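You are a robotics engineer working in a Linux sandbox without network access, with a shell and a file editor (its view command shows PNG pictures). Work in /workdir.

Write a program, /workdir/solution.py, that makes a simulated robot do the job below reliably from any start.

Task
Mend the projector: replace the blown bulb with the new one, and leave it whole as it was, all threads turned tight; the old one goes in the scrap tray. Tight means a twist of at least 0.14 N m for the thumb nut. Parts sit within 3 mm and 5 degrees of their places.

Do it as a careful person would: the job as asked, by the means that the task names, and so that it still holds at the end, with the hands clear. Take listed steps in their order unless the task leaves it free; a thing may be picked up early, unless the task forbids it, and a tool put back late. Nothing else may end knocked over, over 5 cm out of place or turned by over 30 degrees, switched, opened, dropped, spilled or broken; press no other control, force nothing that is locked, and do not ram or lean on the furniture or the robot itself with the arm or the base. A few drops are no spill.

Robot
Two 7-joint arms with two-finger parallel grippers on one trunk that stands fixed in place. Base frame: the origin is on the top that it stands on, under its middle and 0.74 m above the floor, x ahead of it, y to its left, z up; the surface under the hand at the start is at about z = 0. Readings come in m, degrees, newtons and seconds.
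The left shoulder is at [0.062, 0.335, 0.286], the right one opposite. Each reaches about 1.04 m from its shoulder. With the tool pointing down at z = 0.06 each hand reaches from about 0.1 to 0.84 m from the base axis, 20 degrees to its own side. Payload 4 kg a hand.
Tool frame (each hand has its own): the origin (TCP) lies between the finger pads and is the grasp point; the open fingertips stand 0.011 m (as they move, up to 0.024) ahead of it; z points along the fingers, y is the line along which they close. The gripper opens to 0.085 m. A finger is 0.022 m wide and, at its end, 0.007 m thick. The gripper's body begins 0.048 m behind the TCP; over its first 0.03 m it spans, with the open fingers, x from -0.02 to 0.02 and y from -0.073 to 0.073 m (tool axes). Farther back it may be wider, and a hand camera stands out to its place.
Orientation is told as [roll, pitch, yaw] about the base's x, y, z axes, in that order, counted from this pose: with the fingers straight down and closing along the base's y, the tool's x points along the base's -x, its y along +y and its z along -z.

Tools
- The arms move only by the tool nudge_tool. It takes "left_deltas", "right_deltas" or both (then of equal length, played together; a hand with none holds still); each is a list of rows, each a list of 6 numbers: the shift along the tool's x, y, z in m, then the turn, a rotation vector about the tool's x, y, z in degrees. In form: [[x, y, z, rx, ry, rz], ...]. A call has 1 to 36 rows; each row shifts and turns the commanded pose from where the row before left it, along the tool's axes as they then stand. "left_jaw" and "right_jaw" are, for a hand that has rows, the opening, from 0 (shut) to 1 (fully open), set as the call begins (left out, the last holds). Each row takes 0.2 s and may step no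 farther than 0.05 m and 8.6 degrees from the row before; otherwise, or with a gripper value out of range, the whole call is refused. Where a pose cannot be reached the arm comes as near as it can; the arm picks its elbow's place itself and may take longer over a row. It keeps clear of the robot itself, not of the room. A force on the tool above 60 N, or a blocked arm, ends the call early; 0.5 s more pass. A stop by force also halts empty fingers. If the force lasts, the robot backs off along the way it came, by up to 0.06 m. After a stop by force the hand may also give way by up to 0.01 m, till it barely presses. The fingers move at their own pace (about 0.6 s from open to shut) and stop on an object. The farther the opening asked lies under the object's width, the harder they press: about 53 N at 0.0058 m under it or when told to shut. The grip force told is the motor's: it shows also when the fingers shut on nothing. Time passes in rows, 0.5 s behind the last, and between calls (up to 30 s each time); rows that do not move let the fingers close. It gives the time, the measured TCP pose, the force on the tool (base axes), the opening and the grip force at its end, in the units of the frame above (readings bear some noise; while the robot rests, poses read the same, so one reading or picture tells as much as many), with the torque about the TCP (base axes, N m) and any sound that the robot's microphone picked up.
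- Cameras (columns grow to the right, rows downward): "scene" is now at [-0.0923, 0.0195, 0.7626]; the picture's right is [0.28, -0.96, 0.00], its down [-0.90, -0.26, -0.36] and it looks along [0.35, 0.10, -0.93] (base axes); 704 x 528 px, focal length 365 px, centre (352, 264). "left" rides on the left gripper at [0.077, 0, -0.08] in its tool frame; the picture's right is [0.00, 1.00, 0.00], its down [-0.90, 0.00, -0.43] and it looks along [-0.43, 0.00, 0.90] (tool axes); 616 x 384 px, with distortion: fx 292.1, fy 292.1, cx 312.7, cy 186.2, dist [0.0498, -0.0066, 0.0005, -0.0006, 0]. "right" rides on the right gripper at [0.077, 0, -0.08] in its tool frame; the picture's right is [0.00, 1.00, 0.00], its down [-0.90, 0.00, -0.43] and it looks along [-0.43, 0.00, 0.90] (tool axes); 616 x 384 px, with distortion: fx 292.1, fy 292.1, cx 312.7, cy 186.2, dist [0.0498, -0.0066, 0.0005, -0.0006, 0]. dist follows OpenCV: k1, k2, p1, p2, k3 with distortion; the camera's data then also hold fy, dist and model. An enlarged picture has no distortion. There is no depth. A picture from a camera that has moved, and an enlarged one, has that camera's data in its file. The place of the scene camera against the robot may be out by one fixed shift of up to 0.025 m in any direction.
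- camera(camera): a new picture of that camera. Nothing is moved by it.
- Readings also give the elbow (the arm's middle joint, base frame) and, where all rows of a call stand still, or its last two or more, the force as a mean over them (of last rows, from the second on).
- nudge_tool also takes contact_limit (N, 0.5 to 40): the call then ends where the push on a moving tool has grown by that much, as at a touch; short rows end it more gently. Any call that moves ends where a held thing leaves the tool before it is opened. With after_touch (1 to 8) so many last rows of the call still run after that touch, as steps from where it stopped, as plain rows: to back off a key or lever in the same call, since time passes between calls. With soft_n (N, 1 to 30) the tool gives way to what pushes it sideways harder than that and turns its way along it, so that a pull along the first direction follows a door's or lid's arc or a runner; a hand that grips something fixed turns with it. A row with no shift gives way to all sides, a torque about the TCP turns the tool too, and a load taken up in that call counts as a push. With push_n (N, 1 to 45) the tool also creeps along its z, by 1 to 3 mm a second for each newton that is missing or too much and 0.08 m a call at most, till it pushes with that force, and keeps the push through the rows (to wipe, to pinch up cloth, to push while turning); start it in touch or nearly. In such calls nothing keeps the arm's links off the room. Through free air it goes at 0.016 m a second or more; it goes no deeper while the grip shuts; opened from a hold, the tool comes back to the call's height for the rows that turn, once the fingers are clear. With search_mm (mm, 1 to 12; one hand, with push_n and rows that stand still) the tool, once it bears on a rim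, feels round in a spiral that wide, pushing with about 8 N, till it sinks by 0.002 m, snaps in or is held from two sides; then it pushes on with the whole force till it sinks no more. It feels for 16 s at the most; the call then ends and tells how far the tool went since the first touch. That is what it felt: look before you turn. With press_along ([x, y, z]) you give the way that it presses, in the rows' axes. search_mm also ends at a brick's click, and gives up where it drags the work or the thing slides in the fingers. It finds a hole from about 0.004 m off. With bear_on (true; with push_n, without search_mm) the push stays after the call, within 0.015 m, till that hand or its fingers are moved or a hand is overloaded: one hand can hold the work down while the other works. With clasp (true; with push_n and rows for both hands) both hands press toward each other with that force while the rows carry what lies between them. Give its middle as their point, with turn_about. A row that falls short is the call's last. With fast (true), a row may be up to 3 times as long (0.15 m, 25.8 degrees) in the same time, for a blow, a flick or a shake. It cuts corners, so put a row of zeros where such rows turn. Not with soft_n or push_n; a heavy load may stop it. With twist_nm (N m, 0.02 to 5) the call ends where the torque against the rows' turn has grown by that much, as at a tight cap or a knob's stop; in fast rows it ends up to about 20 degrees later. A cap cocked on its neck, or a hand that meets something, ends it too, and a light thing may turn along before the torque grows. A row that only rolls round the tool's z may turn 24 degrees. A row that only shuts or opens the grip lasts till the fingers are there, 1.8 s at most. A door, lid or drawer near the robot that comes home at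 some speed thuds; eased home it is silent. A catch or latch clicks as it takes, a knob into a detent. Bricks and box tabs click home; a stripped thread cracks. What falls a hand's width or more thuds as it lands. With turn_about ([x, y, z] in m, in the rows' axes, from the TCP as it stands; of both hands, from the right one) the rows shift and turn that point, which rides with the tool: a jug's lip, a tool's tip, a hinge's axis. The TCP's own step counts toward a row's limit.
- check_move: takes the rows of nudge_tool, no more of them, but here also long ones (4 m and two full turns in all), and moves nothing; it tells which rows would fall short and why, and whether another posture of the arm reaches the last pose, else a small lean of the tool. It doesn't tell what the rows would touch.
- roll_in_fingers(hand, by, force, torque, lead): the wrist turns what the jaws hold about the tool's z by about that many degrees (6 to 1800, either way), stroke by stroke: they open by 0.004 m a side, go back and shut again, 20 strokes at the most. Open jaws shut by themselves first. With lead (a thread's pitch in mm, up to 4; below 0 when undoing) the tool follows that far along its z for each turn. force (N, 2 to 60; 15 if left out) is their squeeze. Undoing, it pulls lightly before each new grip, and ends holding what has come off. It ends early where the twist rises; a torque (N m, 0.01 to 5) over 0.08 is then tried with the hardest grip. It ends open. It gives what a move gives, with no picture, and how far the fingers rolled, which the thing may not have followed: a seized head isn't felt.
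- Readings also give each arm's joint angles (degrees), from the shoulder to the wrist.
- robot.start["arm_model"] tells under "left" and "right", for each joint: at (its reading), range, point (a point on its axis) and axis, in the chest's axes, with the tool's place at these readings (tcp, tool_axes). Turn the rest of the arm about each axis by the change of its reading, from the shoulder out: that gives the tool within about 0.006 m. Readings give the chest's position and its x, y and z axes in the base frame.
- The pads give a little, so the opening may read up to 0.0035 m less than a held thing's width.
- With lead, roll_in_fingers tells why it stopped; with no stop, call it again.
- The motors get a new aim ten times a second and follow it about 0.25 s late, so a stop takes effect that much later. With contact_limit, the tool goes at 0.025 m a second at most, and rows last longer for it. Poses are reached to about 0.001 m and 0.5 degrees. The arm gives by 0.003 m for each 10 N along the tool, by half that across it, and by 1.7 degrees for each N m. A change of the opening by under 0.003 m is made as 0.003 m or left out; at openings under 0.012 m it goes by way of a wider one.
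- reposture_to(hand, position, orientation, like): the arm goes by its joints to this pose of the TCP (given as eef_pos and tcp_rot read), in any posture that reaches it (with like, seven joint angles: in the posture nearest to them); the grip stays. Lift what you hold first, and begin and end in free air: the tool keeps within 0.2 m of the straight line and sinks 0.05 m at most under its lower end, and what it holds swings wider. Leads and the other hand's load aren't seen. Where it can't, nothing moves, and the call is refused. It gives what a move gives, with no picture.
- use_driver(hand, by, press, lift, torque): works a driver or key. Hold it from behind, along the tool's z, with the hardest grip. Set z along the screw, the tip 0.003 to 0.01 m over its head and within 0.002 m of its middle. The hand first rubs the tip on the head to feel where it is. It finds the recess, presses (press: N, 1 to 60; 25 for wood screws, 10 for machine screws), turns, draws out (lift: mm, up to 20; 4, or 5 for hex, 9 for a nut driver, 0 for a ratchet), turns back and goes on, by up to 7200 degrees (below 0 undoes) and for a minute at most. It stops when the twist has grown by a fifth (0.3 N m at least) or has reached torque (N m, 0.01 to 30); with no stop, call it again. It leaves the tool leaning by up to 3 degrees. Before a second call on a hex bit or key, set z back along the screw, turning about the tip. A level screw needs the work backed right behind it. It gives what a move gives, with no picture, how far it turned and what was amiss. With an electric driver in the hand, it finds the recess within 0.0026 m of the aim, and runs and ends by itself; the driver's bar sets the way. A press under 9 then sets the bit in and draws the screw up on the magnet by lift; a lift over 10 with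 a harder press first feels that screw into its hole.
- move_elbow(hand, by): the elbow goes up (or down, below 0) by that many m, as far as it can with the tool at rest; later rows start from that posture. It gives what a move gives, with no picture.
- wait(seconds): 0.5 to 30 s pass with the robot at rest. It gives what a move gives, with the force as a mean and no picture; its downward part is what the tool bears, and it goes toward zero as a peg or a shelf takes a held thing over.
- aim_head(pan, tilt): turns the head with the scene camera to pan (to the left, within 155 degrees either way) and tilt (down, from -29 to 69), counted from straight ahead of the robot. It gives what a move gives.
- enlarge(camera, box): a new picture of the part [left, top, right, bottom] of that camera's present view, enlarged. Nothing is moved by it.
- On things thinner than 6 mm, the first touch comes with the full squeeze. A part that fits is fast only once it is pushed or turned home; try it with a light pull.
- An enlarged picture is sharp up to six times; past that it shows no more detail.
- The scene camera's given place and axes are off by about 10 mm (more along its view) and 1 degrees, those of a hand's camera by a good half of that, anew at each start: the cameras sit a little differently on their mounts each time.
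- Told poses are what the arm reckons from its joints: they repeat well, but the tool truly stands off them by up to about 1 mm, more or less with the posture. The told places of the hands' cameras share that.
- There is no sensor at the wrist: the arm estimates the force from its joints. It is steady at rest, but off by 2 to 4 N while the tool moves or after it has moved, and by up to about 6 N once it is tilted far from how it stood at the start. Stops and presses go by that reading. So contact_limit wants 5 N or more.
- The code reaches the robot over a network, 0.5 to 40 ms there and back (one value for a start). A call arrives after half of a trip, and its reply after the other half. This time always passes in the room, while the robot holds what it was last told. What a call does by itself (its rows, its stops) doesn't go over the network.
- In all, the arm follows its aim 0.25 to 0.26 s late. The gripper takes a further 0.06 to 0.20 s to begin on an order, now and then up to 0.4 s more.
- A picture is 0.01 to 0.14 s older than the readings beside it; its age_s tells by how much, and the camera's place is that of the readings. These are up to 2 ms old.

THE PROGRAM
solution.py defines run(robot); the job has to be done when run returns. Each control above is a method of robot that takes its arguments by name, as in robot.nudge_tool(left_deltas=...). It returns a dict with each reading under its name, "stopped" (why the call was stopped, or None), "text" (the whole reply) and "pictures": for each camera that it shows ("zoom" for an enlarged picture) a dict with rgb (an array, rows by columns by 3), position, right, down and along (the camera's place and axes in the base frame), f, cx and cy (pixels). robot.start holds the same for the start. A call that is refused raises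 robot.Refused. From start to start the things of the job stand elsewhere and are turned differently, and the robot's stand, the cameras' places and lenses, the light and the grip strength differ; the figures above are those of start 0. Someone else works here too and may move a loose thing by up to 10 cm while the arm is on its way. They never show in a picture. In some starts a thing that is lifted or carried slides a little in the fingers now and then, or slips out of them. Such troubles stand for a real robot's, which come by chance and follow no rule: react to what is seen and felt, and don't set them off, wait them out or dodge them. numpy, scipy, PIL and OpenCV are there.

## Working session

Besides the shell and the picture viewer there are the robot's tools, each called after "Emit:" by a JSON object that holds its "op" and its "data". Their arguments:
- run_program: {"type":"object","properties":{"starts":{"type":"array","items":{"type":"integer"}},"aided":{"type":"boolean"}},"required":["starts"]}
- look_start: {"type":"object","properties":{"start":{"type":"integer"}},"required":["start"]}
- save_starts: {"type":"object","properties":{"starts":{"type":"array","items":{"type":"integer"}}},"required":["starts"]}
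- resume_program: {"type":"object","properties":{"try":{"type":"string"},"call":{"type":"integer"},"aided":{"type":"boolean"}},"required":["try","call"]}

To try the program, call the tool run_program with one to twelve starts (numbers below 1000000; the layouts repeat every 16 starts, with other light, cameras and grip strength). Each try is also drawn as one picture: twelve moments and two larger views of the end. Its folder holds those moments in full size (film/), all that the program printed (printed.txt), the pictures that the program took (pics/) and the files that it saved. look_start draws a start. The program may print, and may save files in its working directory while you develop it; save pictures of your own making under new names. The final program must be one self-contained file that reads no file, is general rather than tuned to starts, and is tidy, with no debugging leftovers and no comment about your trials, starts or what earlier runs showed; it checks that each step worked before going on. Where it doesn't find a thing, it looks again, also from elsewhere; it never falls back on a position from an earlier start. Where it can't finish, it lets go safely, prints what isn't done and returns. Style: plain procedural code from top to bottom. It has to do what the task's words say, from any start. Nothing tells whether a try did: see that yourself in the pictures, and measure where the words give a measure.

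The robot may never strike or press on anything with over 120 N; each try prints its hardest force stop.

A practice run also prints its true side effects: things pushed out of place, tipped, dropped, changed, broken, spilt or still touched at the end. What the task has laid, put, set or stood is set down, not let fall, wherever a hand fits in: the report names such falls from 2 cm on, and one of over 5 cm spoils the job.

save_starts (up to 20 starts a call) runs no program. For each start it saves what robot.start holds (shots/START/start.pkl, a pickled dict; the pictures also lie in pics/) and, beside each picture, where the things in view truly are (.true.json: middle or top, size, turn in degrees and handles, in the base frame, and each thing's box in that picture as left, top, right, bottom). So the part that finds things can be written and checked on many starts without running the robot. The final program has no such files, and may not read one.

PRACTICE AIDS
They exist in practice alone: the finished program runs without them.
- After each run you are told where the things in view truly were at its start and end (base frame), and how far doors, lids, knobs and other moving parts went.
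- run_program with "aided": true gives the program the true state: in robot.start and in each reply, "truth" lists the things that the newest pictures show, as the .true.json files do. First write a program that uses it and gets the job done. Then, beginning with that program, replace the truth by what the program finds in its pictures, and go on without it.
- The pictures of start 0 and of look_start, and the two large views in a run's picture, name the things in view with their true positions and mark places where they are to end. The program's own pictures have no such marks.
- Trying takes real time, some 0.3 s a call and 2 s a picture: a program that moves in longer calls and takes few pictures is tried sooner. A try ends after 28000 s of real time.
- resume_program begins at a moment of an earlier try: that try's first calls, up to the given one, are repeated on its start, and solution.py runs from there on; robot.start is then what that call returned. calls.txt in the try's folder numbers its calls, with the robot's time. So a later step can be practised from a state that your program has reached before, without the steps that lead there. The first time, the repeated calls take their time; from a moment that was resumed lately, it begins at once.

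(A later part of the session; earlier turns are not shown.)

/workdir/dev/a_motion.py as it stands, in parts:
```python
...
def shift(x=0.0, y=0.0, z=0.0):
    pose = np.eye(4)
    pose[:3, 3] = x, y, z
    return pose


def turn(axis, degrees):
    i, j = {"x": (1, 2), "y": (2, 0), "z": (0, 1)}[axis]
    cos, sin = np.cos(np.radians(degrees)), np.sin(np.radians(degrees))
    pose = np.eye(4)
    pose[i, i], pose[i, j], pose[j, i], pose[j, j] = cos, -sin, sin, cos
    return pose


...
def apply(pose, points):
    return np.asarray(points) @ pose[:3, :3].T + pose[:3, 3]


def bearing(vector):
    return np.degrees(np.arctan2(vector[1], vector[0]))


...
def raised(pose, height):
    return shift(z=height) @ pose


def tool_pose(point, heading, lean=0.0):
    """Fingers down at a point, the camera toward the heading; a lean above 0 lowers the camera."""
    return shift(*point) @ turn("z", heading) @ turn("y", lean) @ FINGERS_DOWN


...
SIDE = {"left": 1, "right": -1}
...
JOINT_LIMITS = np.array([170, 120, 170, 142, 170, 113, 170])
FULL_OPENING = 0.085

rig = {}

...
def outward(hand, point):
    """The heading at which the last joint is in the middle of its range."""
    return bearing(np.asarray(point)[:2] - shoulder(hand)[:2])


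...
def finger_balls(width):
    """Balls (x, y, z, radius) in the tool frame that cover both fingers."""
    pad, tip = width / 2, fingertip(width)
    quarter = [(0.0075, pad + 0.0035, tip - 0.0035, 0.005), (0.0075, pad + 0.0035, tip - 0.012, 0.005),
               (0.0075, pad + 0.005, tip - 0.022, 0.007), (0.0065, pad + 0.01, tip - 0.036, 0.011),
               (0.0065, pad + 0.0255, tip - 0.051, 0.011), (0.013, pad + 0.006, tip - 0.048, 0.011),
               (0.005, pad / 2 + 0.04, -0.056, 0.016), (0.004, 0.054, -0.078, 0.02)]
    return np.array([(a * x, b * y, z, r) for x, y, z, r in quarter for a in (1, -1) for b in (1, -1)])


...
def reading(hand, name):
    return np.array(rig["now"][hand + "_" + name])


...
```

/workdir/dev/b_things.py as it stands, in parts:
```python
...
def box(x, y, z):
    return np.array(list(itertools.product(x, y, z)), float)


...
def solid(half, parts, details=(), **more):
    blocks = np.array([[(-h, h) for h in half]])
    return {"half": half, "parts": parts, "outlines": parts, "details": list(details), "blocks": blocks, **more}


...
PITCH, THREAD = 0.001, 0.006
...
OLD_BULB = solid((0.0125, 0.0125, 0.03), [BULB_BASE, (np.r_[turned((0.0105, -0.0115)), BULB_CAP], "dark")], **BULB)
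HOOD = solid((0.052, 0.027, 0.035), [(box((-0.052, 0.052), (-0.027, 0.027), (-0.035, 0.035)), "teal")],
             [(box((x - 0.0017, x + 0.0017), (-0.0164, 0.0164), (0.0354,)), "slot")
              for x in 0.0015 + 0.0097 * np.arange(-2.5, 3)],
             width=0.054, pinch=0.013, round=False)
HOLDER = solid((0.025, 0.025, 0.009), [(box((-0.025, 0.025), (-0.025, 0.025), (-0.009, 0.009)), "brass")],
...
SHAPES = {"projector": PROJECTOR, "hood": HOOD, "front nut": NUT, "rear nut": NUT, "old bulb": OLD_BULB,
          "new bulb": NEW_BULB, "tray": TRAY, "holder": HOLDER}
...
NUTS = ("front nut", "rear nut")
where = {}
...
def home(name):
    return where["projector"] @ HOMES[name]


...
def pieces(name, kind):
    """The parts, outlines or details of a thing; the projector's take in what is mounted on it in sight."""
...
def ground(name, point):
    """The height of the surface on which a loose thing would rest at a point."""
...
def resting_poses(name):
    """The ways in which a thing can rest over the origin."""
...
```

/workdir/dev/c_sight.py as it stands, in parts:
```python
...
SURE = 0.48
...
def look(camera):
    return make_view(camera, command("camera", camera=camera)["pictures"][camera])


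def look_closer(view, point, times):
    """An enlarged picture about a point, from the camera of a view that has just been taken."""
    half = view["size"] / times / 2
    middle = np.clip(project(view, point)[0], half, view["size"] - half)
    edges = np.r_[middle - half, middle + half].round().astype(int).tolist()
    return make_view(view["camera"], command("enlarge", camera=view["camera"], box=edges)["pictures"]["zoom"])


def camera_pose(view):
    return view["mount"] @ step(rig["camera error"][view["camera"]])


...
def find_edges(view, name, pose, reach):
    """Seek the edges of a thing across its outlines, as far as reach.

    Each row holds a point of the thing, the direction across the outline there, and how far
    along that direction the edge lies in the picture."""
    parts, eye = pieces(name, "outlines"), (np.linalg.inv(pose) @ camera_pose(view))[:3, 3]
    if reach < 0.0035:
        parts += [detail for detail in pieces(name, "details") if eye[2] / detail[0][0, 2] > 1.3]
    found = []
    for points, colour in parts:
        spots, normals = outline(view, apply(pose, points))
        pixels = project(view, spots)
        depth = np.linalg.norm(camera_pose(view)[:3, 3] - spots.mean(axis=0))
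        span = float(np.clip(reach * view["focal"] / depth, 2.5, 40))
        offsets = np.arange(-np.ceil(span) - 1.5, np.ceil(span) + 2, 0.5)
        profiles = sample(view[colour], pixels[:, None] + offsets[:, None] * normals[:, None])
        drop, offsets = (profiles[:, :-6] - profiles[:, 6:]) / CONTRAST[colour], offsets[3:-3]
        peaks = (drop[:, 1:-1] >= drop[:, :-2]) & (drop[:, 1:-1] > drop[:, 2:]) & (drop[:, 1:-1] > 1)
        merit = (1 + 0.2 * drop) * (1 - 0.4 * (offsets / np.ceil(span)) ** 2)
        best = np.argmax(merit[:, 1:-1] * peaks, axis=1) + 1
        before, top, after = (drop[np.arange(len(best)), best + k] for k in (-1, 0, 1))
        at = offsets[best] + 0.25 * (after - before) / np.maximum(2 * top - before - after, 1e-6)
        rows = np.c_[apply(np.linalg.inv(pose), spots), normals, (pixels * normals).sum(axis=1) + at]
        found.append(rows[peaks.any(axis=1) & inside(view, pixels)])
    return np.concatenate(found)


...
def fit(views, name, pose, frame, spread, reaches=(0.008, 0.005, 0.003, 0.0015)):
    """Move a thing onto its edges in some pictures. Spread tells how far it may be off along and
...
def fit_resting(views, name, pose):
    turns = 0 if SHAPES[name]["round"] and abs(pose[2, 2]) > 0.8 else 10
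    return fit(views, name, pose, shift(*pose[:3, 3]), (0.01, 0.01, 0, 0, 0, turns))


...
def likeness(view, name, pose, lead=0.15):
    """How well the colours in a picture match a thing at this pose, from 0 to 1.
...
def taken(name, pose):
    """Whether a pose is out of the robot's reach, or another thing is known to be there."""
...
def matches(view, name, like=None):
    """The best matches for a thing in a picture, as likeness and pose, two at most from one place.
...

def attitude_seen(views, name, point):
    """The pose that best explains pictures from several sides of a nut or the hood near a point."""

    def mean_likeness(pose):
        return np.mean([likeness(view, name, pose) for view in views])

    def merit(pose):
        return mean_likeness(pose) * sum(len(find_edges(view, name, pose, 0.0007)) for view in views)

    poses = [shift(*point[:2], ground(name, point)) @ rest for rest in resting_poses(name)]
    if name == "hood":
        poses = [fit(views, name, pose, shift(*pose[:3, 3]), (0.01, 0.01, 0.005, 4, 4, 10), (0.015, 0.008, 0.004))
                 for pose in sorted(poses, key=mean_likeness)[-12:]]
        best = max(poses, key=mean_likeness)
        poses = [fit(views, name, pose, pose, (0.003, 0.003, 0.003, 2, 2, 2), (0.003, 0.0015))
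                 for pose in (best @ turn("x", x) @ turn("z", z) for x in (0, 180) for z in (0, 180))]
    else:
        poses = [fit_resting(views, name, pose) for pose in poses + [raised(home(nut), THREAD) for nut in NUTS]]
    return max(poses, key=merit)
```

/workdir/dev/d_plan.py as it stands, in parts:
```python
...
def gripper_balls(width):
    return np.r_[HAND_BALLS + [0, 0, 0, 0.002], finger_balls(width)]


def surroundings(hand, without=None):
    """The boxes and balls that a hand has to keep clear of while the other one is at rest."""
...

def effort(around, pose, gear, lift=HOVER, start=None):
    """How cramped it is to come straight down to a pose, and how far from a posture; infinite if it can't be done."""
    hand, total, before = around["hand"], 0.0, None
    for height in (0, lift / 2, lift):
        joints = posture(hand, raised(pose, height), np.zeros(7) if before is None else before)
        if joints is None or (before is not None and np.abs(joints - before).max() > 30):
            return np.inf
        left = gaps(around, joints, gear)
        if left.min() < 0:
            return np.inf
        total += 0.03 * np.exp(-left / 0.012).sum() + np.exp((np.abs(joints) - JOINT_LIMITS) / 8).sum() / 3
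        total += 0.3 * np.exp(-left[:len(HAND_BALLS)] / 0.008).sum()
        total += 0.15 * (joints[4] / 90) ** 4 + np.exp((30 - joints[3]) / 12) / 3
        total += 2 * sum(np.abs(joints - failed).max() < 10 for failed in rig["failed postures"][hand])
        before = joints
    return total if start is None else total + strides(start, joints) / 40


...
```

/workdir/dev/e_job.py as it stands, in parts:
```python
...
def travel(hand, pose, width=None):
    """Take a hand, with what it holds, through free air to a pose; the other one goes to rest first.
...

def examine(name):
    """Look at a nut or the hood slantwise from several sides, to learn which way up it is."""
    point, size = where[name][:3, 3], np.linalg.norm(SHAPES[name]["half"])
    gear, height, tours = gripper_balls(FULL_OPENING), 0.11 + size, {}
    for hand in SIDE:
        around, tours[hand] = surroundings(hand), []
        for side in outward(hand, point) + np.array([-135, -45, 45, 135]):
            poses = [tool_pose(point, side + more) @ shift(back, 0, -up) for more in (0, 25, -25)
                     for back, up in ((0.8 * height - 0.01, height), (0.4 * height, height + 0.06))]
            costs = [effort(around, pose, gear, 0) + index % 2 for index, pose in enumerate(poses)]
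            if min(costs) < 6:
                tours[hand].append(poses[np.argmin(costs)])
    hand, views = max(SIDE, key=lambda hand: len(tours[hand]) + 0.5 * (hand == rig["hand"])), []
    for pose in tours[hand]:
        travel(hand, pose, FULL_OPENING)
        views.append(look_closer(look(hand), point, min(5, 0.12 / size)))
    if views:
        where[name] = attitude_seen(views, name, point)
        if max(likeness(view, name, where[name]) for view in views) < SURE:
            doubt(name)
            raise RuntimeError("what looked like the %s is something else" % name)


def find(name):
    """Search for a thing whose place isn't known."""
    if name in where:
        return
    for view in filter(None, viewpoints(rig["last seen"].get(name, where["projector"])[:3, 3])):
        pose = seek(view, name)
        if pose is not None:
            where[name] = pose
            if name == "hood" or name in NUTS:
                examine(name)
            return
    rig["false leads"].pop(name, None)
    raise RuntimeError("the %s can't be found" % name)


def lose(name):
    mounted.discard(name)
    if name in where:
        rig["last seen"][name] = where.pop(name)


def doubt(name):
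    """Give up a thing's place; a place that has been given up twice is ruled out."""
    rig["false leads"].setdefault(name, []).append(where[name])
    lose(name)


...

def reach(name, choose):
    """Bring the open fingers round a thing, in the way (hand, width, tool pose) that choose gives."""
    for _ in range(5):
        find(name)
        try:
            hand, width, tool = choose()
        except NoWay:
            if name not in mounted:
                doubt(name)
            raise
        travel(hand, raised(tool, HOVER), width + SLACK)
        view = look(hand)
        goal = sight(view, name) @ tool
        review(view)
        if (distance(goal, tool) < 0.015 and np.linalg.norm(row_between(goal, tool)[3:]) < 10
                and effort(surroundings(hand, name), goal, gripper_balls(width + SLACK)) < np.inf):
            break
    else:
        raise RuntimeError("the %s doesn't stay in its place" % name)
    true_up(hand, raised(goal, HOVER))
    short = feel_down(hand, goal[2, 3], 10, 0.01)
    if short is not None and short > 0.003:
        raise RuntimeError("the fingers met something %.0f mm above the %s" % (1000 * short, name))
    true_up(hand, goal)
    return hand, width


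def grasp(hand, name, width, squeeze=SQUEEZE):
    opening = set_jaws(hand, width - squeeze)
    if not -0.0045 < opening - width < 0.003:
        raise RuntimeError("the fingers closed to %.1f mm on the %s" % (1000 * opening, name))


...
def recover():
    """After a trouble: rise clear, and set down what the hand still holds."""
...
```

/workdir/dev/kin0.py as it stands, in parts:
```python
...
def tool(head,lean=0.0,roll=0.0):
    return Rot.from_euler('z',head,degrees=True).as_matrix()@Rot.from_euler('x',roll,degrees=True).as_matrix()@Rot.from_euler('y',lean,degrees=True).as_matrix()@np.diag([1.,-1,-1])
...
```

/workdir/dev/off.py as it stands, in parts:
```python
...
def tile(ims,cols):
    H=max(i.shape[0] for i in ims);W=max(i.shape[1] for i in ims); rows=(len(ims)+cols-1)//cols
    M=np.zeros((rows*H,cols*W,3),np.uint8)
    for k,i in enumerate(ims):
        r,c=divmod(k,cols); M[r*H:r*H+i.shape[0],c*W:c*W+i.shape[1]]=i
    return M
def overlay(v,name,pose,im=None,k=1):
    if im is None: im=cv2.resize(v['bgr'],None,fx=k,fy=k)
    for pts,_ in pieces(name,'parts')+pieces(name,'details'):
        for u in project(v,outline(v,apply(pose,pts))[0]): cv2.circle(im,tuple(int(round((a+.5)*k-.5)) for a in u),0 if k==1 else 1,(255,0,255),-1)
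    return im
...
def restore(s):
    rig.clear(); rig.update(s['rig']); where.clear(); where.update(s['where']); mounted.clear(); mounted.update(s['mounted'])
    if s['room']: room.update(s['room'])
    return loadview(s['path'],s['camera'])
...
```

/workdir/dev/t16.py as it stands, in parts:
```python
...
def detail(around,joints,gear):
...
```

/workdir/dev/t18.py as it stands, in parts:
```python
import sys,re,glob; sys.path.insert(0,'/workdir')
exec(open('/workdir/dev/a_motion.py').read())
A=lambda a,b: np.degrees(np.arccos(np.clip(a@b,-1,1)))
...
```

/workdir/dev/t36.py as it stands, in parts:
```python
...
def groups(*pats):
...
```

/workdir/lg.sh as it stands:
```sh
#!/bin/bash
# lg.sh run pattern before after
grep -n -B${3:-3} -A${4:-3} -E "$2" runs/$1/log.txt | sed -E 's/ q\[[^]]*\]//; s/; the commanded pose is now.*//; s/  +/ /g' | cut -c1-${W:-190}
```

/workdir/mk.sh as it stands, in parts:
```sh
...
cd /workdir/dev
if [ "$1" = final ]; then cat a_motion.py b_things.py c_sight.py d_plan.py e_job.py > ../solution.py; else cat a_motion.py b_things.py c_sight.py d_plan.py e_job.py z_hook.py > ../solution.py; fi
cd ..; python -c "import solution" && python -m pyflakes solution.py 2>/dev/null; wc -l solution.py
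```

View /workdir/pics/a.png

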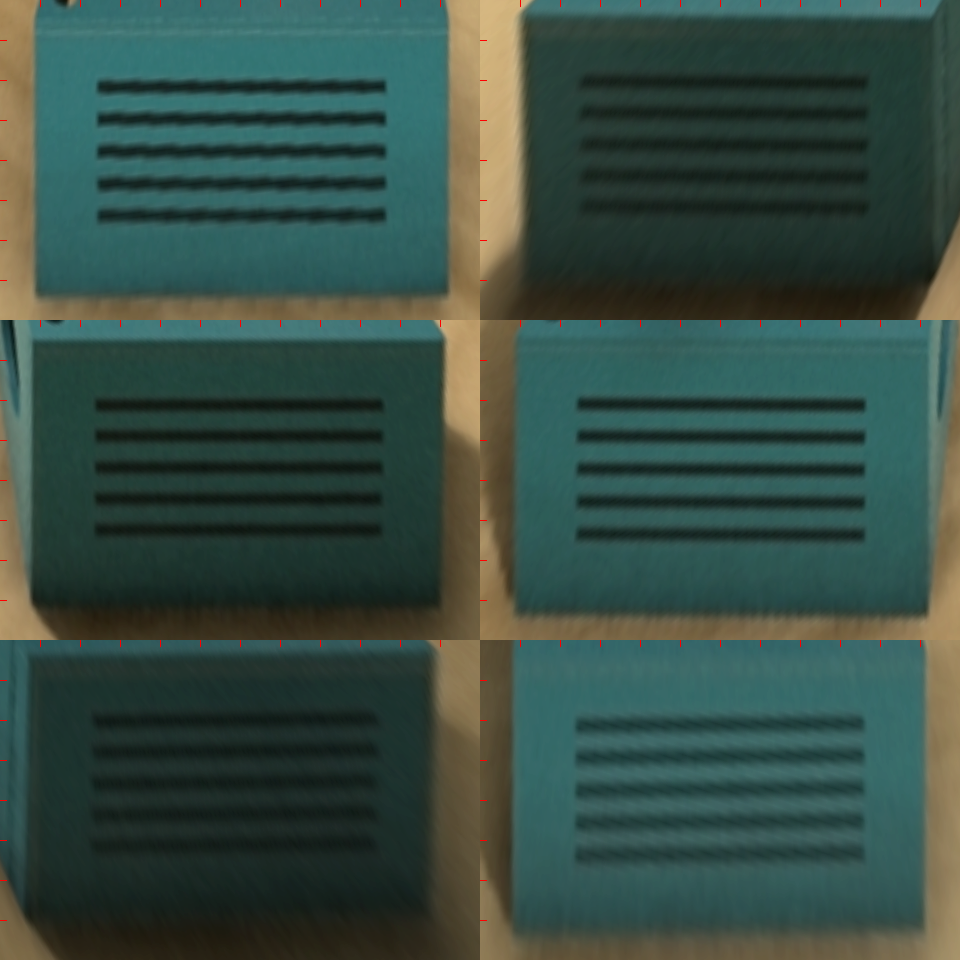

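```bash
cd /workdir && mkdir -p dev_bak4 && cp dev/[a-e]_*.py dev_bak4/ && python - <<'E'
import re
def sub(f,a,b):
    s=open(f).read(); assert s.count(a)==1,(f,a,s.count(a)); open(f,'w').write(s.replace(a,b))
sub('dev/b_things.py','''HOOD = solid((0.052, 0.027, 0.035), [(box((-0.052, 0.052), (-0.027, 0.027), (-0.035, 0.035)), "teal")],
             [(box((x - 0.0017, x + 0.0017), (-0.0164, 0.0164), (0.0354,)), "slot")
              for x in 0.0015 + 0.0097 * np.arange(-2.5, 3)],
             width=0.054, pinch=0.013, round=False)''','''TOP_SLOTS = [(box((x - 0.0017, x + 0.0017), (-0.0164, 0.0164), (0.0354,)), "slot")
             for x in 0.0015 + 0.0097 * np.arange(-2.5, 3)]
SIDE_SLOTS = [(box((-0.036, 0.036), (y,), (z - 0.0015, z + 0.0015)), "slot")
              for y in (-0.0274, 0.0274) for z in 0.003 + 0.008 * np.arange(-2, 3)]
HOOD = solid((0.052, 0.027, 0.035), [(box((-0.052, 0.052), (-0.027, 0.027), (-0.035, 0.035)), "teal")],
             TOP_SLOTS + SIDE_SLOTS, width=0.054, pinch=0.013, round=False)''')
sub('dev/c_sight.py','''    if reach < 0.0035:
        parts += [detail for detail in pieces(name, "details") if eye[2] / detail[0][0, 2] > 1.3]
''','''    for points, colour in pieces(name, "details") if reach < 0.0035 else ():
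        face = np.ptp(points, axis=0).argmin()
        if eye[face] / points[0, face] > (1.3 if face == 2 else 3):
            parts.append((points, colour))
''')
s=open('dev/c_sight.py').read()
i=s.index('def attitude_seen')
s=s[:i]+'''def support(views, name, pose):
    """How well the colours and edges in some pictures bear out a pose; each picture may be a little off."""
    colours, edges = 0.0, 0
    for view in views:
        across = shift(*(pose - camera_pose(view))[:3, 3]) @ camera_pose(view)
        seen = fit([view], name, pose, across, (0.002, 0.002, 0, 0, 0, 0), (0.002, 0.001))
        colours, edges = colours + likeness(view, name, seen), edges + len(find_edges(view, name, seen, 0.0005))
    return colours * edges


def attitude_seen(views, name, point):
    """The pose that best explains pictures from several sides of a nut or the hood near a point."""

    def colours(pose):
        return sum(likeness(view, name, pose) for view in views)

    rests, poses = [shift(*point[:2], ground(name, point)) @ rest for rest in resting_poses(name)], []
    if name in NUTS:
        poses = [fit_resting(views, name, pose) for pose in rests + [raised(home(nut), THREAD) for nut in NUTS]]
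    for axis in range(3) if name == "hood" else ():
        leads = sorted((pose for pose in rests if pose[2, axis] ** 2 > 0.5 > pose[2, 2] + 1.4 * (axis == 2) - 2.8 * (pose[2,2]>.5)), key=colours)[-8:]
        best = max((fit(views, name, pose, shift(*pose[:3, 3]), (0.01, 0.01, 0.005, 4, 4, 10), (0.015, 0.008, 0.004))
                    for pose in leads), key=colours)
        poses += [fit(views, name, pose, pose, (0.003, 0.003, 0.003, 2, 2, 2), (0.003, 0.0015))
                  for pose in (best @ turn("x", x) @ turn("z", z) for x in (0, 180) for z in (0, 180))]
    rig['dbg']=poses
    return max(poses, key=lambda pose: support(views, name, pose))

'''
s=s.replace("pose[2, axis] ** 2 > 0.5 > pose[2, 2] + 1.4 * (axis == 2) - 2.8 * (pose[2,2]>.5)), key=colours)[-8:]","abs(pose[2, axis]) > 0.5), key=colours)[-8:]")
open('dev/c_sight.py','w').write(s)
E
cat > dev/t42.py <<'E'
exec(open('/workdir/dev/t36.py').read().split("if __name__")[0])
def cls(p): return int(np.abs(p[2,:3]).argmax()), int(np.sign(p[2,2])) if abs(p[2,2])>.7 else 0
G=[g for g in groups('021') if g[1]=='hood']
for k in eval(sys.argv[1]):
    run,name,z,t=G[k]; V=[restore(s) for s in z]; t0=time.time()
    p=attitude_seen(V,name,where[name][:3,3]); dt=time.time()-t0
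    S=sorted(((support(V,name,q),q) for q in rig['dbg']),key=lambda a:-a[0])
    tc=None if not t else ({27:1,29:1,35:2,37:1,52:0}[round(t['centre'][2]*1000)],{0:1,180:-1,90:0}[t['tilt']])
    print(k,run[9:],len(V),'true',tc,t and t['yaw'],'mine',cls(p),'yaw %.0f'%bearing(p[:3,0] if abs(p[2,0])<.7 else p[:3,1]),'err',t and ((p[:3,3]-t['centre'])*1e3).round(0),'L %.2f'%max(likeness(v,name,p) for v in V),[(cls(q),int(a)) for a,q in S[:3]],'%.0fs'%dt)
E
(python dev/t42.py "[0,2,5,6,7,8,9,10,11,13,14,15,19,20,21,27,28,31]" > /tmp/o1 & python dev/t42.py "range(39,57)" > /tmp/o2; wait); cat /tmp/o1 /tmp/o2
```

```text
0 80 3 true (1, 0) 39.0 mine (1, 0) yaw -141 err [-1. -1.  3.] L 0.85 [((1, 0), 4051), ((1, 0), 3634), ((1, 0), 2638)] 5s
2 80 3 true (1, 0) 39.0 mine (2, 1) yaw -140 err [2. 0. 1.] L 0.77 [((2, 1), 908), ((2, 1), 876), ((2, -1), 807)] 7s
5 80 3 true None None mine (1, 0) yaw 15 err None L 0.58 [((1, 0), 648), ((1, 0), 648), ((1, 0), 594)] 6s
6 81 4 true (2, -1) 87.0 mine (2, -1) yaw 87 err [ 1. -1.  2.] L 0.91 [((2, -1), 3455), ((2, -1), 3455), ((2, 1), 3173)] 6s
7 81 3 true (1, 0) 7.0 mine (1, 0) yaw -173 err [ 0. -1.  2.] L 0.92 [((1, 0), 5138), ((1, 0), 4613), ((1, 0), 3608)] 5s
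8 81 4 true (0, 0) -120.0 mine (0, 0) yaw 144 err [-3. -0.  1.] L 0.90 [((0, 0), 3665), ((0, 0), 3204), ((0, 0), 2437)] 7s
9 81 4 true (2, 1) -100.0 mine (2, 1) yaw 80 err [-0. -0.  2.] L 0.92 [((2, 1), 7672), ((2, 1), 6829), ((2, -1), 3763)] 7s
10 83 3 true None None mine (2, -1) yaw -178 err None L 0.90 [((2, -1), 1425), ((2, -1), 1425), ((2, 1), 1291)] 4s
11 83 3 true None None mine (2, 1) yaw -179 err None L 0.90 [((2, 1), 1523), ((2, -1), 1523), ((2, -1), 1523)] 3s
13 85 3 true (0, 0) 151.0 mine (0, 0) yaw -102 err [-0.  0.  1.] L 0.91 [((0, 0), 1962), ((0, 0), 1854), ((0, 0), 1136)] 5s
14 85 4 true (2, 1) 180.0 mine (2, 1) yaw -0 err [-0. -1.  1.] L 0.89 [((2, 1), 4622), ((2, 1), 4266), ((2, -1), 1525)] 6s
15 85 1 true (1, 0) -4.0 mine (1, 0) yaw 177 err [-1. -4. -1.] L 0.96 [((1, 0), 512), ((1, 0), 512), ((1, 0), 432)] 2s
19 85 2 true (1, 0) -4.0 mine (1, 0) yaw -4 err [-0. -2. -1.] L 0.98 [((1, 0), 1755), ((1, 0), 1755), ((1, 0), 1493)] 3s
20 85 1 true (1, 0) -4.0 mine (1, 0) yaw -3 err [-1. -2. -1.] L 0.97 [((1, 0), 453), ((1, 0), 453), ((1, 0), 380)] 1s
21 85 2 true (1, 0) -4.0 mine (1, 0) yaw -4 err [ 0. -1.  0.] L 0.97 [((1, 0), 1753), ((1, 0), 1753), ((1, 0), 1485)] 4s
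27 86 1 true (1, 0) 6.0 mine (1, 0) yaw 5 err [ 0. -2. -0.] L 0.97 [((1, 0), 526), ((1, 0), 526), ((1, 0), 442)] 2s
28 86 1 true (1, 0) 6.0 mine (1, 0) yaw 5 err [ 0. -2. -0.] L 0.97 [((1, 0), 523), ((1, 0), 523), ((1, 0), 442)] 2s
31 86 1 true (1, 0) 6.0 mine (2, 1) yaw -174 err [1. 4. 4.] L 0.94 [((2, 1), 153), ((2, 1), 151), ((2, -1), 120)] 3s
39 87 3 true (1, 0) -174.0 mine (1, 0) yaw -174 err [1. 1. 1.] L 0.95 [((1, 0), 4042), ((1, 0), 4034), ((1, 0), 3133)] 5s
40 87 4 true (0, 0) 140.0 mine (0, 0) yaw -130 err [-2.  0.  1.] L 0.91 [((0, 0), 5609), ((0, 0), 4952), ((0, 0), 3121)] 6s
41 87 4 true (2, 1) 120.0 mine (2, 1) yaw -60 err [-0. -0.  2.] L 0.93 [((2, 1), 5963), ((2, 1), 5195), ((2, -1), 2366)] 8s
42 87 4 true (1, 0) 47.0 mine (1, 0) yaw -133 err [-1. -1.  2.] L 0.96 [((1, 0), 7435), ((1, 0), 7187), ((1, 0), 5216)] 6s
43 87 4 true (0, 0) -40.0 mine (0, 0) yaw -130 err [-1. -0.  0.] L 0.90 [((0, 0), 4673), ((0, 0), 4648), ((0, 0), 2815)] 7s
44 87 4 true (2, 1) -120.0 mine (2, 1) yaw 60 err [-1. -0.  2.] L 0.92 [((2, 1), 6809), ((2, 1), 6067), ((2, -1), 3111)] 8s
45 88 3 true (1, 0) -82.0 mine (1, 0) yaw 98 err [-1.  0.  1.] L 0.96 [((1, 0), 3939), ((1, 0), 3787), ((1, 0), 2949)] 5s
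46 88 4 true (1, 0) -80.0 mine (1, 0) yaw 100 err [-1. -1.  1.] L 0.96 [((1, 0), 7047), ((1, 0), 6846), ((1, 0), 5426)] 5s
47 88 4 true (1, 0) -85.0 mine (1, 0) yaw 95 err [-1. -0.  1.] L 0.97 [((1, 0), 6855), ((1, 0), 6795), ((1, 0), 5407)] 5s
48 88 4 true (0, 0) 60.0 mine (0, 0) yaw 149 err [0. 0. 1.] L 0.93 [((0, 0), 4889), ((0, 0), 4676), ((0, 0), 3025)] 6s
49 88 4 true (2, 1) -100.0 mine (2, 1) yaw 80 err [-1. -0.  1.] L 0.91 [((2, 1), 4698), ((2, 1), 4002), ((2, -1), 1594)] 5s
50 88 2 true (2, 1) -53.0 mine (2, 1) yaw 127 err [-1. -0.  1.] L 0.88 [((2, 1), 1439), ((2, 1), 1252), ((2, -1), 508)] 3s
51 88 4 true (2, 1) -40.0 mine (2, 1) yaw 140 err [-2. -0.  1.] L 0.90 [((2, 1), 5244), ((2, 1), 4574), ((2, -1), 1830)] 6s
52 90 4 true (0, 0) -17.0 mine (0, 0) yaw 72 err [ 3. -1.  1.] L 0.90 [((0, 0), 3694), ((0, 0), 3483), ((0, 0), 2339)] 7s
53 90 4 true (2, 1) 140.0 mine (2, 1) yaw -40 err [1. 1. 1.] L 0.93 [((2, 1), 6227), ((2, 1), 5425), ((2, -1), 2688)] 5s
54 90 4 true (1, 0) -75.0 mine (1, 0) yaw -74 err [ 1. -0.  1.] L 0.97 [((1, 0), 7359), ((1, 0), 7357), ((1, 0), 5569)] 6s
55 90 4 true (0, 0) 0.0 mine (0, 0) yaw 90 err [ 1. -0.  0.] L 0.86 [((0, 0), 3976), ((0, 0), 3949), ((0, 0), 2377)] 5s
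56 90 4 true (2, 1) -40.0 mine (2, 1) yaw 140 err [1. 1. 1.] L 0.93 [((2, 1), 6316), ((2, 1), 5656), ((2, -1), 2658)] 5s
```

```bash
cd /workdir && cat > dev/t43.py <<'E'
exec(open('/workdir/dev/t36.py').read().split("if __name__")[0])
G=[g for g in groups('021') if g[1]=='hood']; ims=[]
for k in eval(sys.argv[1]):
    run,name,z,t=G[k]; V=[restore(s) for s in z]
    p=attitude_seen(V,name,where[name][:3,3]); print(k,where[name][:3,3],p[:3,3])
    for v in V: ims.append(cv2.resize(overlay(v,name,p),(400,250)))
cv2.imwrite('pics/a.png',tile(ims,3))
E
python dev/t43.py 2,5,10,31
```

```text
2 [0.4344 0.2531 0.027 ] [0.4276 0.2282 0.0275]
5 [0.4183 0.2464 0.052 ] [0.4215 0.24   0.0252]
10 [0.2722 0.6105 0.027 ] [0.2666 0.5953 0.0357]
31 [0.5747 0.0644 0.027 ] [0.5579 0.0459 0.0331]
```

View /workdir/pics/a.png

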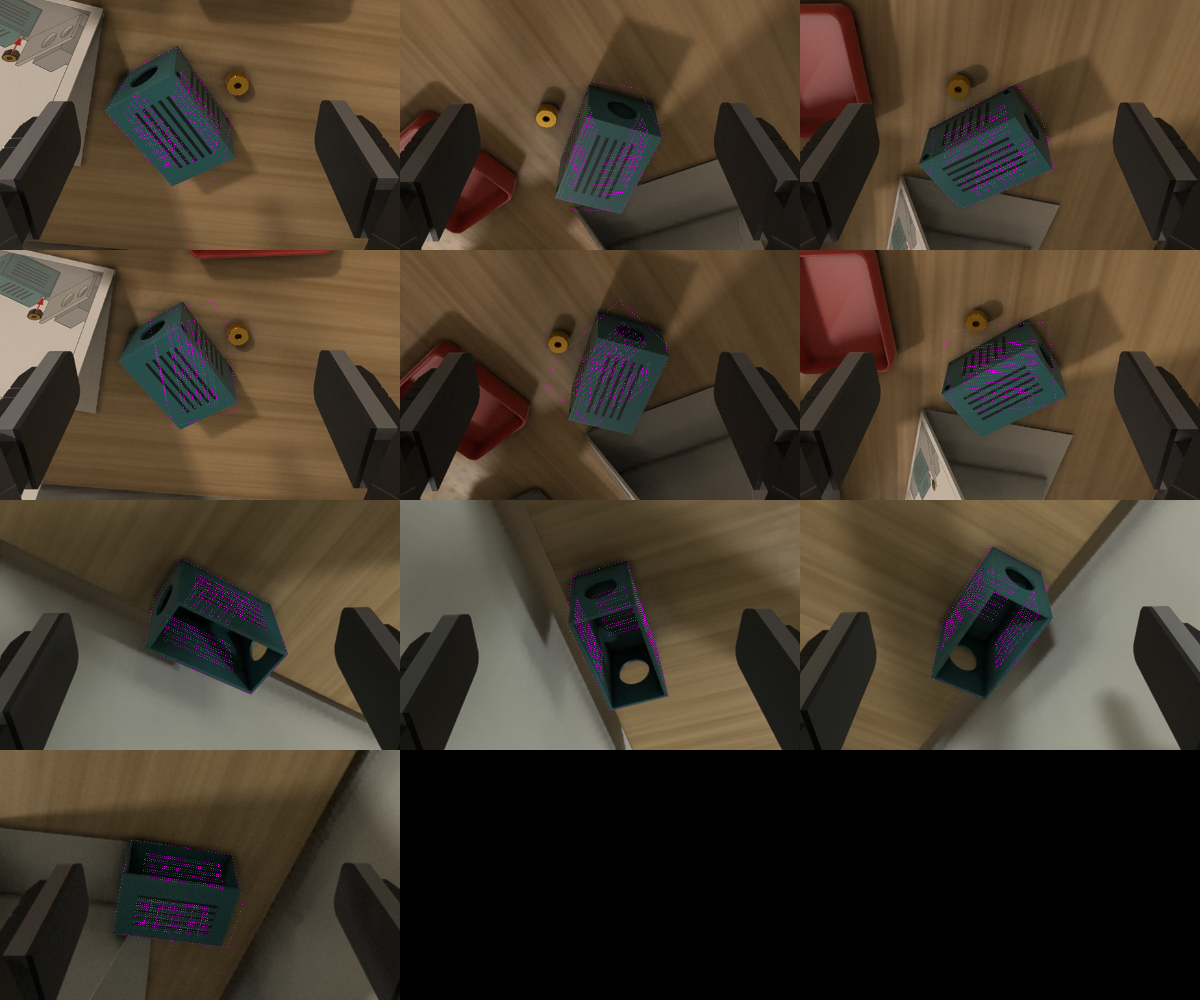

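```bash
cd /workdir && cat > /tmp/sub.py <<'E'
def sub(f,a,b):
    f='/workdir/dev/'+f; s=open(f).read(); assert s.count(a)==1,(f,a,s.count(a)); open(f,'w').write(s.replace(a,b))
def cut(f,a,b,new):
    f='/workdir/dev/'+f; s=open(f).read(); i=s.index(a); j=s.index(b,i) if b else len(s); open(f,'w').write(s[:i]+new+s[j:])
E
python - <<'E'
exec(open('/tmp/sub.py').read())
cut('c_sight.py','def attitude_seen',None,'''def hood_fits(views, rests):
    """The hood fitted to some pictures in each of the twelve ways that it can rest."""

    def colours(pose):
        return sum(likeness(view, "hood", pose) for view in views)

    for axis in range(3):
        leads = sorted((pose for pose in rests if abs(pose[2, axis]) > 0.5), key=colours)[-8:]
        best = max((fit(views, "hood", pose, shift(*pose[:3, 3]), (0.01, 0.01, 0.005, 4, 4, 10), (0.015, 0.008, 0.004))
                    for pose in leads), key=colours)
        for pose in (best @ turn("x", x) @ turn("z", z) for x in (0, 180) for z in (0, 180)):
            yield fit(views, "hood", pose, pose, (0.003, 0.003, 0.003, 2, 2, 2), (0.003, 0.0015))


def attitude_seen(views, name, near):
    """The pose that best explains pictures from several sides of a nut or the hood near a point, or None."""
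    points = [pose[:3, 3] for view in views for score, pose in matches(view, name)[:1]
              if score > SURE and np.linalg.norm(pose[:3, 3] - near) < 0.05]
    if not points:
        return None
    point = np.median(points, axis=0)
    rests = [shift(*point[:2], ground(name, point)) @ rest for rest in resting_poses(name)]
    if name == "hood":
        poses = hood_fits(views, rests)
    else:
        poses = [fit_resting(views, name, pose) for pose in rests + [raised(home(nut), THREAD) for nut in NUTS]]
    poses=rig['dbg']=list(poses)
    return max(poses, key=lambda pose: support(views, name, pose))

''')
E
cat > dev/t44.py <<'E'
exec(open('/workdir/dev/t36.py').read().split("if __name__")[0])
G=[g for g in groups('021') if g[1]!='hood']
for k in range(int(sys.argv[1]),len(G),2):
    run,name,z,t=G[k]; V=[restore(s) for s in z]; t0=time.time(); near=where[name][:3,3]
    p=attitude_seen(V,name,near); dt=time.time()-t0
    if p is None: print(k,run[9:],z[0]['n'],'NONE',t and t['centre'],near); continue
    tl=lambda q:np.degrees(np.arccos(np.clip(q[2,2],-1,1)))
    S=sorted(((support(V,name,q),q) for q in rig['dbg']),key=lambda a:-a[0])
    r=S[0][0]/max(a for a,q in S if abs(tl(q)-tl(p))>5)
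    bad=not t or abs(t['tilt']-tl(p))>8 or r<1.15 or np.linalg.norm(p[:3,3]-t['centre'])>0.003
    if bad: print(k,run[9:],z[0]['n'],len(V),'true',t and t['tilt'],'mine %.0f'%tl(p),'err',t and ((p[:3,3]-t['centre'])*1e3).round(0),p[:3,3].round(3),'L %.2f'%max(likeness(v,name,p) for v in V),'margin %.2f'%r,'taken',taken(name,p),'%.0fs'%dt)
print(len(G))
E
(python dev/t42.py "[2,3,4,5,10,11,12,31,32,33,37,38]" > /tmp/o1; python dev/t44.py 0 >> /tmp/o1 2>&1 & python dev/t44.py 1 > /tmp/o2 2>&1; wait); cat /tmp/o1 /tmp/o2
```

```text
2 80 3 true (1, 0) 39.0 mine (1, 0) yaw -141 err [-1. -1.  2.] L 0.81 [((1, 0), 3897), ((1, 0), 3540), ((1, 0), 2502)] 5s
3 80 3 true (1, 0) 39.0 mine (1, 0) yaw -141 err [-1. -1.  2.] L 0.84 [((1, 0), 3758), ((1, 0), 3534), ((1, 0), 2529)] 5s
4 80 3 true (1, 0) 39.0 mine (1, 0) yaw -141 err [-1. -1.  2.] L 0.81 [((1, 0), 3898), ((1, 0), 3681), ((1, 0), 2502)] 5s
5 80 3 true None None mine (1, 0) yaw -141 err None L 0.81 [((1, 0), 3707), ((1, 0), 3493), ((1, 0), 2516)] 5s
10 83 3 true None None mine (2, -1) yaw 2 err None L 0.90 [((2, -1), 1427), ((2, -1), 1427), ((2, 1), 1296)] 4s
11 83 3 true None None mine (2, 1) yaw -179 err None L 0.90 [((2, 1), 1529), ((2, -1), 1525), ((2, -1), 1525)] 5s
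16 87 176 NONE None [ 0.2668 -0.3564  0.0147]
18 87 205 4 true 0 mine 90 err [-14. -21.   3.] [0.345 0.05  0.011] L 0.85 margin 1.78 taken False 11s
28 88 198 4 true None mine 180 err None [0.375 0.446 0.008] L 0.91 margin 1.58 taken False 10s
34 90 168 NONE None [0.2229 0.1768 0.1587]
36 90 218 NONE [0.359, 0.189, 0.008] [0.3823 0.1943 0.0073]
38 90 280 NONE None [ 0.5471 -0.2823  0.0112]
42 90 351 4 true None mine 45 err None [0.277 0.047 0.011] L 0.52 margin 1.38 taken False 5s
44 90 398 NONE [0.359, 0.189, 0.008] [0.3822 0.1943 0.0073]
45
17 87 190 NONE None [ 0.2656 -0.3566  0.0147]
35 90 205 NONE [0.359, 0.189, 0.008] [0.3823 0.1943 0.0073]
37 90 273 NONE None [ 0.5477 -0.2825  0.0112]
39 90 316 NONE None [0.2731 0.0509 0.0112]
43 90 385 NONE [0.359, 0.189, 0.008] [0.3823 0.1943 0.0073]
45Traceback (most recent call last):
  File "/workdir/dev/t42.py", line 7, in <module>
    S=sorted(((support(V,name,q),q) for q in rig['dbg']),key=lambda a:-a[0])
                                             ~~~^^^^^^^
KeyError: 'dbg'
```

```bash
cd /workdir && cat > dev/t43.py <<'E'
exec(open('/workdir/dev/t36.py').read().split("if __name__")[0])
G=[g for g in groups('021') if (g[1]=='hood')==(sys.argv[2]=='hood')]; ims=[]
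for k in eval(sys.argv[1]):
    run,name,z,t=G[k]; V=[restore(s) for s in z]
    p=attitude_seen(V,name,where[name][:3,3]); print(k,name,where[name][:3,3],p is not None and p[:3,3],{a:b[:3,3].round(3).tolist() for a,b in where.items()})
    for v in (V*4)[:4]: ims.append(cv2.resize(overlay(v,name,p if p is not None else where[name]),(300,187)))
cv2.imwrite('pics/a.png',tile(ims,4))
E
python dev/t43.py 18,28,42,34 nut; python dev/t42.py "[31,32,33,37,38]" 2>&1 | tail -6
```

```text
18 front nut [0.3524 0.0652 0.0107] [0.3446 0.0502 0.011 ] {'projector': [0.201, -0.014, -0.0], 'tray': [0.272, -0.321, 0.014], 'holder': [0.211, 0.196, 0.009], 'rear nut': [0.361, 0.072, 0.008], 'old bulb': [0.284, -0.312, 0.017], 'new bulb': [0.201, -0.006, 0.108], 'hood': [0.201, -0.014, 0.113], 'front nut': [0.352, 0.065, 0.011]}
28 front nut [0.3755 0.4468 0.0073] [0.3749 0.446  0.0075] {'projector': [0.198, 0.184, -0.0], 'tray': [0.229, -0.157, 0.014], 'holder': [0.209, 0.396, 0.009], 'rear nut': [0.36, 0.04, 0.008], 'old bulb': [0.248, -0.158, 0.017], 'new bulb': [0.198, 0.192, 0.108], 'hood': [0.198, 0.184, 0.113], 'front nut': [0.376, 0.447, 0.007]}
42 front nut [0.2733 0.0505 0.0112] [0.2766 0.0474 0.0105] {'projector': [0.2, 0.135, -0.0], 'tray': [0.127, -0.179, 0.014], 'holder': [0.211, 0.345, 0.009], 'rear nut': [0.361, 0.189, 0.008], 'old bulb': [0.143, -0.177, 0.017], 'new bulb': [0.199, 0.143, 0.108], 'hood': [0.2, 0.135, 0.113], 'front nut': [0.273, 0.05, 0.011]}
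34 front nut [0.2229 0.1768 0.1587] False {'projector': [0.201, 0.134, -0.0], 'tray': [0.127, -0.179, 0.014], 'holder': [0.211, 0.345, 0.009], 'rear nut': [0.361, 0.189, 0.008], 'old bulb': [0.143, -0.177, 0.017], 'new bulb': [0.201, 0.142, 0.108], 'hood': [0.201, 0.134, 0.113], 'front nut': [0.223, 0.177, 0.159]}
Traceback (most recent call last):
  File "/workdir/dev/t42.py", line 7, in <module>
    S=sorted(((support(V,name,q),q) for q in rig['dbg']),key=lambda a:-a[0])
                                             ~~~^^^^^^^
KeyError: 'dbg'
```

View /workdir/pics/a.png

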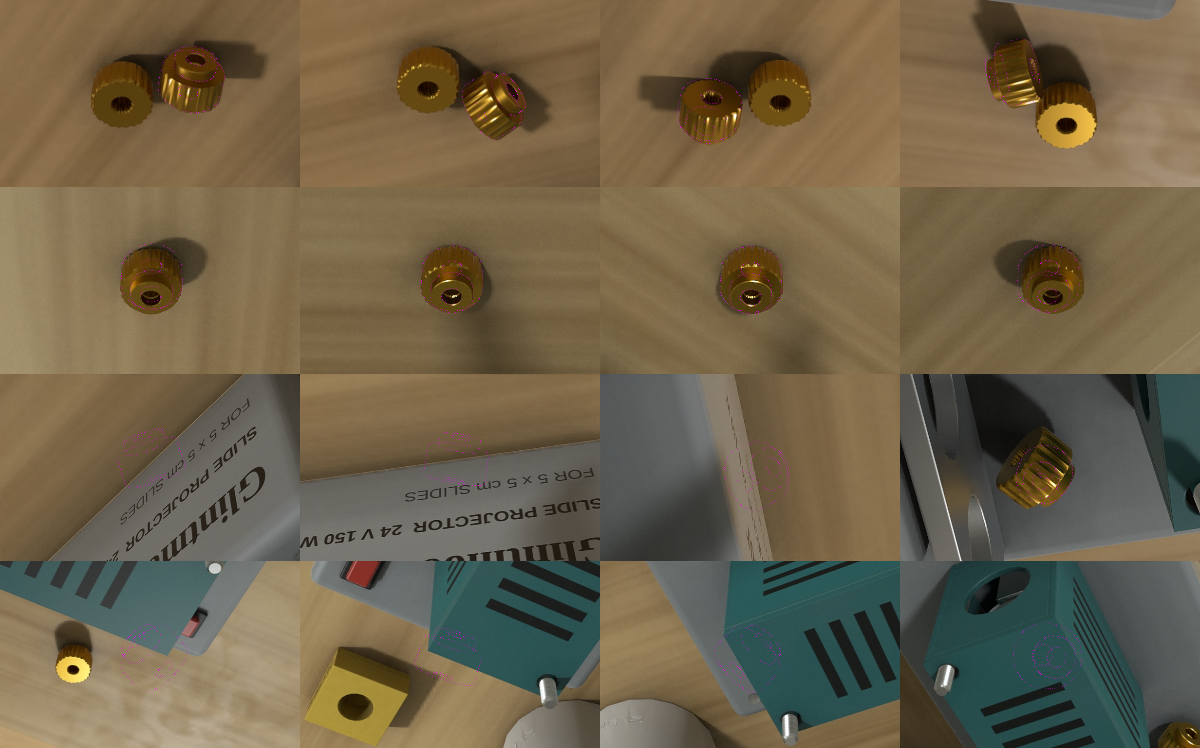

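```bash
cd /workdir && python - <<'E'
exec(open('/tmp/sub.py').read())
sub('c_sight.py','''    if not points:
        return None
''','''    if 2 * len(points) < len(views):
        return None
''')
sub('c_sight.py',"    poses=rig['dbg']=list(poses)\n","")
sub('a_motion.py','(0.013, pad + 0.006, tip - 0.048, 0.011)','(0.013, pad + 0.006, tip - 0.048, 0.009)')
sub('a_motion.py','FULL_OPENING = 0.085\n','FULL_OPENING = 0.085\nHAND_CAMERA = (0.077, 0, -0.08)\n')
sub('d_plan.py','''def effort(around''','''def hidden(around, tool, point):
    """Whether a known thing stands between a point and the camera of a tool."""
    local = np.linspace(apply(tool, HAND_CAMERA), point, 60) @ around["frames"][:, :3].T + around["frames"][:, 3]
    return (np.abs(local) < around["halves"]).reshape(60, -1, 3).all(axis=2).any()


def effort(around''')
cut('e_job.py','def examine','def find(','''def examine(name):
    """Look at a nut or the hood slantwise from several sides, to learn which way up it is."""
    point, size = where[name][:3, 3], np.linalg.norm(SHAPES[name]["half"])
    gear, height, tours = gripper_balls(FULL_OPENING), 0.11 + size, {}
    for hand in SIDE:
        around, others, tours[hand] = surroundings(hand), surroundings(hand, name), []
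        for side in outward(hand, point) + np.array([-135, -45, 45, 135]):
            poses = [tool_pose(point, side + more) @ shift(back, 0, -up) for more in (0, 25, -25)
                     for back, up in ((0.8 * height - 0.01, height), (0.4 * height, height + 0.06),
                                      (0, height + 0.06))]
            costs = [effort(around, pose, gear, 0) + index % 3 + 6 * hidden(others, pose, point)
                     for index, pose in enumerate(poses)]
            if min(costs) < 6:
                tours[hand].append(poses[np.argmin(costs)])
    hand, views = max(SIDE, key=lambda hand: len(tours[hand]) + 0.5 * (hand == rig["hand"])), []
    for pose in tours[hand]:
        travel(hand, pose, FULL_OPENING)
        views.append(look_closer(look(hand), point, min(4, 0.12 / size)))
    pose = attitude_seen(views, name, point) if views else where[name]
    if pose is None or taken(name, pose):
        doubt(name)
        raise RuntimeError("what looked like the %s is something else" % name)
    where[name] = pose


''')
sub('e_job.py','''def reach(name, choose):''','''def give_up_grip(name):
    """Rise from a grip that has failed. Its posture is shunned from now on, and a loose thing is sought anew."""
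    rig["failed postures"][rig["hand"]].append(reading(rig["hand"], "joint angles"))
    recover()
    if name not in mounted:
        lose(name)


def reach(name, choose):''')
sub('e_job.py','''        raise RuntimeError("the fingers met something''','''        give_up_grip(name)
        raise RuntimeError("the fingers met something''')
sub('e_job.py','''        raise RuntimeError("the fingers closed to''','''        give_up_grip(name)
        raise RuntimeError("the fingers closed to''')
E
grep -n "closed to" runs/021_start90/log.txt runs/0[12][0-9]_start*/log.txt | head; W=175 ./lg.sh 021_start90 "closed to 19.6" 12 3 | head -40
```

```text
runs/021_start90/log.txt:116:!!! TROUBLE the fingers closed to 19.6 mm on the new bulb
runs/018_start60/log.txt:393:!!! TROUBLE the fingers closed to 48.2 mm on the hood
runs/019_start68/log.txt:603:!!! TROUBLE the fingers closed to 16.4 mm on the rear nut
runs/019_start73/log.txt:541:!!! TROUBLE the fingers closed to 15.7 mm on the front nut
runs/019_start73/log.txt:552:!!! TROUBLE the fingers closed to 15.7 mm on the front nut
runs/019_start73/log.txt:563:!!! TROUBLE the fingers closed to 15.7 mm on the front nut
runs/019_start73/log.txt:574:!!! TROUBLE the fingers closed to 15.7 mm on the front nut
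runs/019_start73/log.txt:589:!!! TROUBLE the fingers closed to 16.1 mm on the front nut
runs/019_start73/log.txt:599:!!! TROUBLE the fingers closed to 16.1 mm on the front nut
runs/019_start73/log.txt:610:!!! TROUBLE the fingers closed to 16.1 mm on the front nut
104-=== STEP stand_up new bulb
105- 99.7 stand_up>pick_up>reach>travel>set_jaws r [419.8, -330.0, 599.9] [-0.2, 19.9, 179.9] F[0, -1, 0] M-0.01 w38.5 g0 
106- 102.6 stand_up>pick_up>reach>travel r [398.0, -0.9, 404.9] [6.0, 13.6, -101.0] F[-1, -2, 0] M0.01 w38.5 g0 
107- 105.4 stand_up>pick_up>reach>travel r [78.4, 137.0, 196.6] [7.4, 7.9, -26.5] F[0, 0, 0] M0.04 w38.5 g0 
108- 107.3 stand_up>pick_up>reach>travel r [65.9, 208.2, 92.8] [10.6, 14.7, -40.3] F[0, -2, 0] M0.05 w38.5 g0 
109- 108.0 stand_up>pick_up>reach>travel>set_jaws r [66.1, 208.0, 93.2] [10.6, 14.7, -40.3] F[0, -2, 0] M0.07 w38.5 g0 
110- pic 36 camera right stand_up>pick_up>reach>look
111- sight new bulb moved [ 0. 2.9 -0.6 1.1 0. -0. ] like 0.93
112- TRUE sight new bulb true-mine mm [0.6 0.5 0.5] yaw -44.0 tilt 90 mine yaw -44 tilt 90
113- 109.1 stand_up>pick_up>reach>true_up r [65.1, 205.9, 93.2] [10.6, 14.7, -41.3] F[0, 0, -1] M0.03 w38.5 g0 
114- 112.0 stand_up>pick_up>reach>feel_down r [64.6, 205.7, 33.0] [10.6, 14.7, -41.3] F[2, -1, 0] M0.13 w38.5 g0 
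115- 113.1 stand_up>pick_up>grasp>set_jaws r [64.7, 205.7, 32.9] [10.6, 14.7, -41.3] F[2, -1, 0] M0.14 w19.6 g0 
116:!!! TROUBLE the fingers closed to 19.6 mm on the new bulb
117- 114.7 recover r [64.7, 205.7, 32.9] [10.6, 14.7, -41.3] F[2, -1, 0] M0.15 w19.6 g0 
118- 120.0 recover r [65.7, 206.4, 153.1] [10.6, 14.7, -41.3] F[0, -1, 0] M-0.05 w19.6 g0 
119- 128.4 stand_up>pick_up>reach>travel r [40.9, 146.1, 129.8] [7.0, 5.5, -20.9] F[1, -1, 0] M0.07 w19.6 g0 
```

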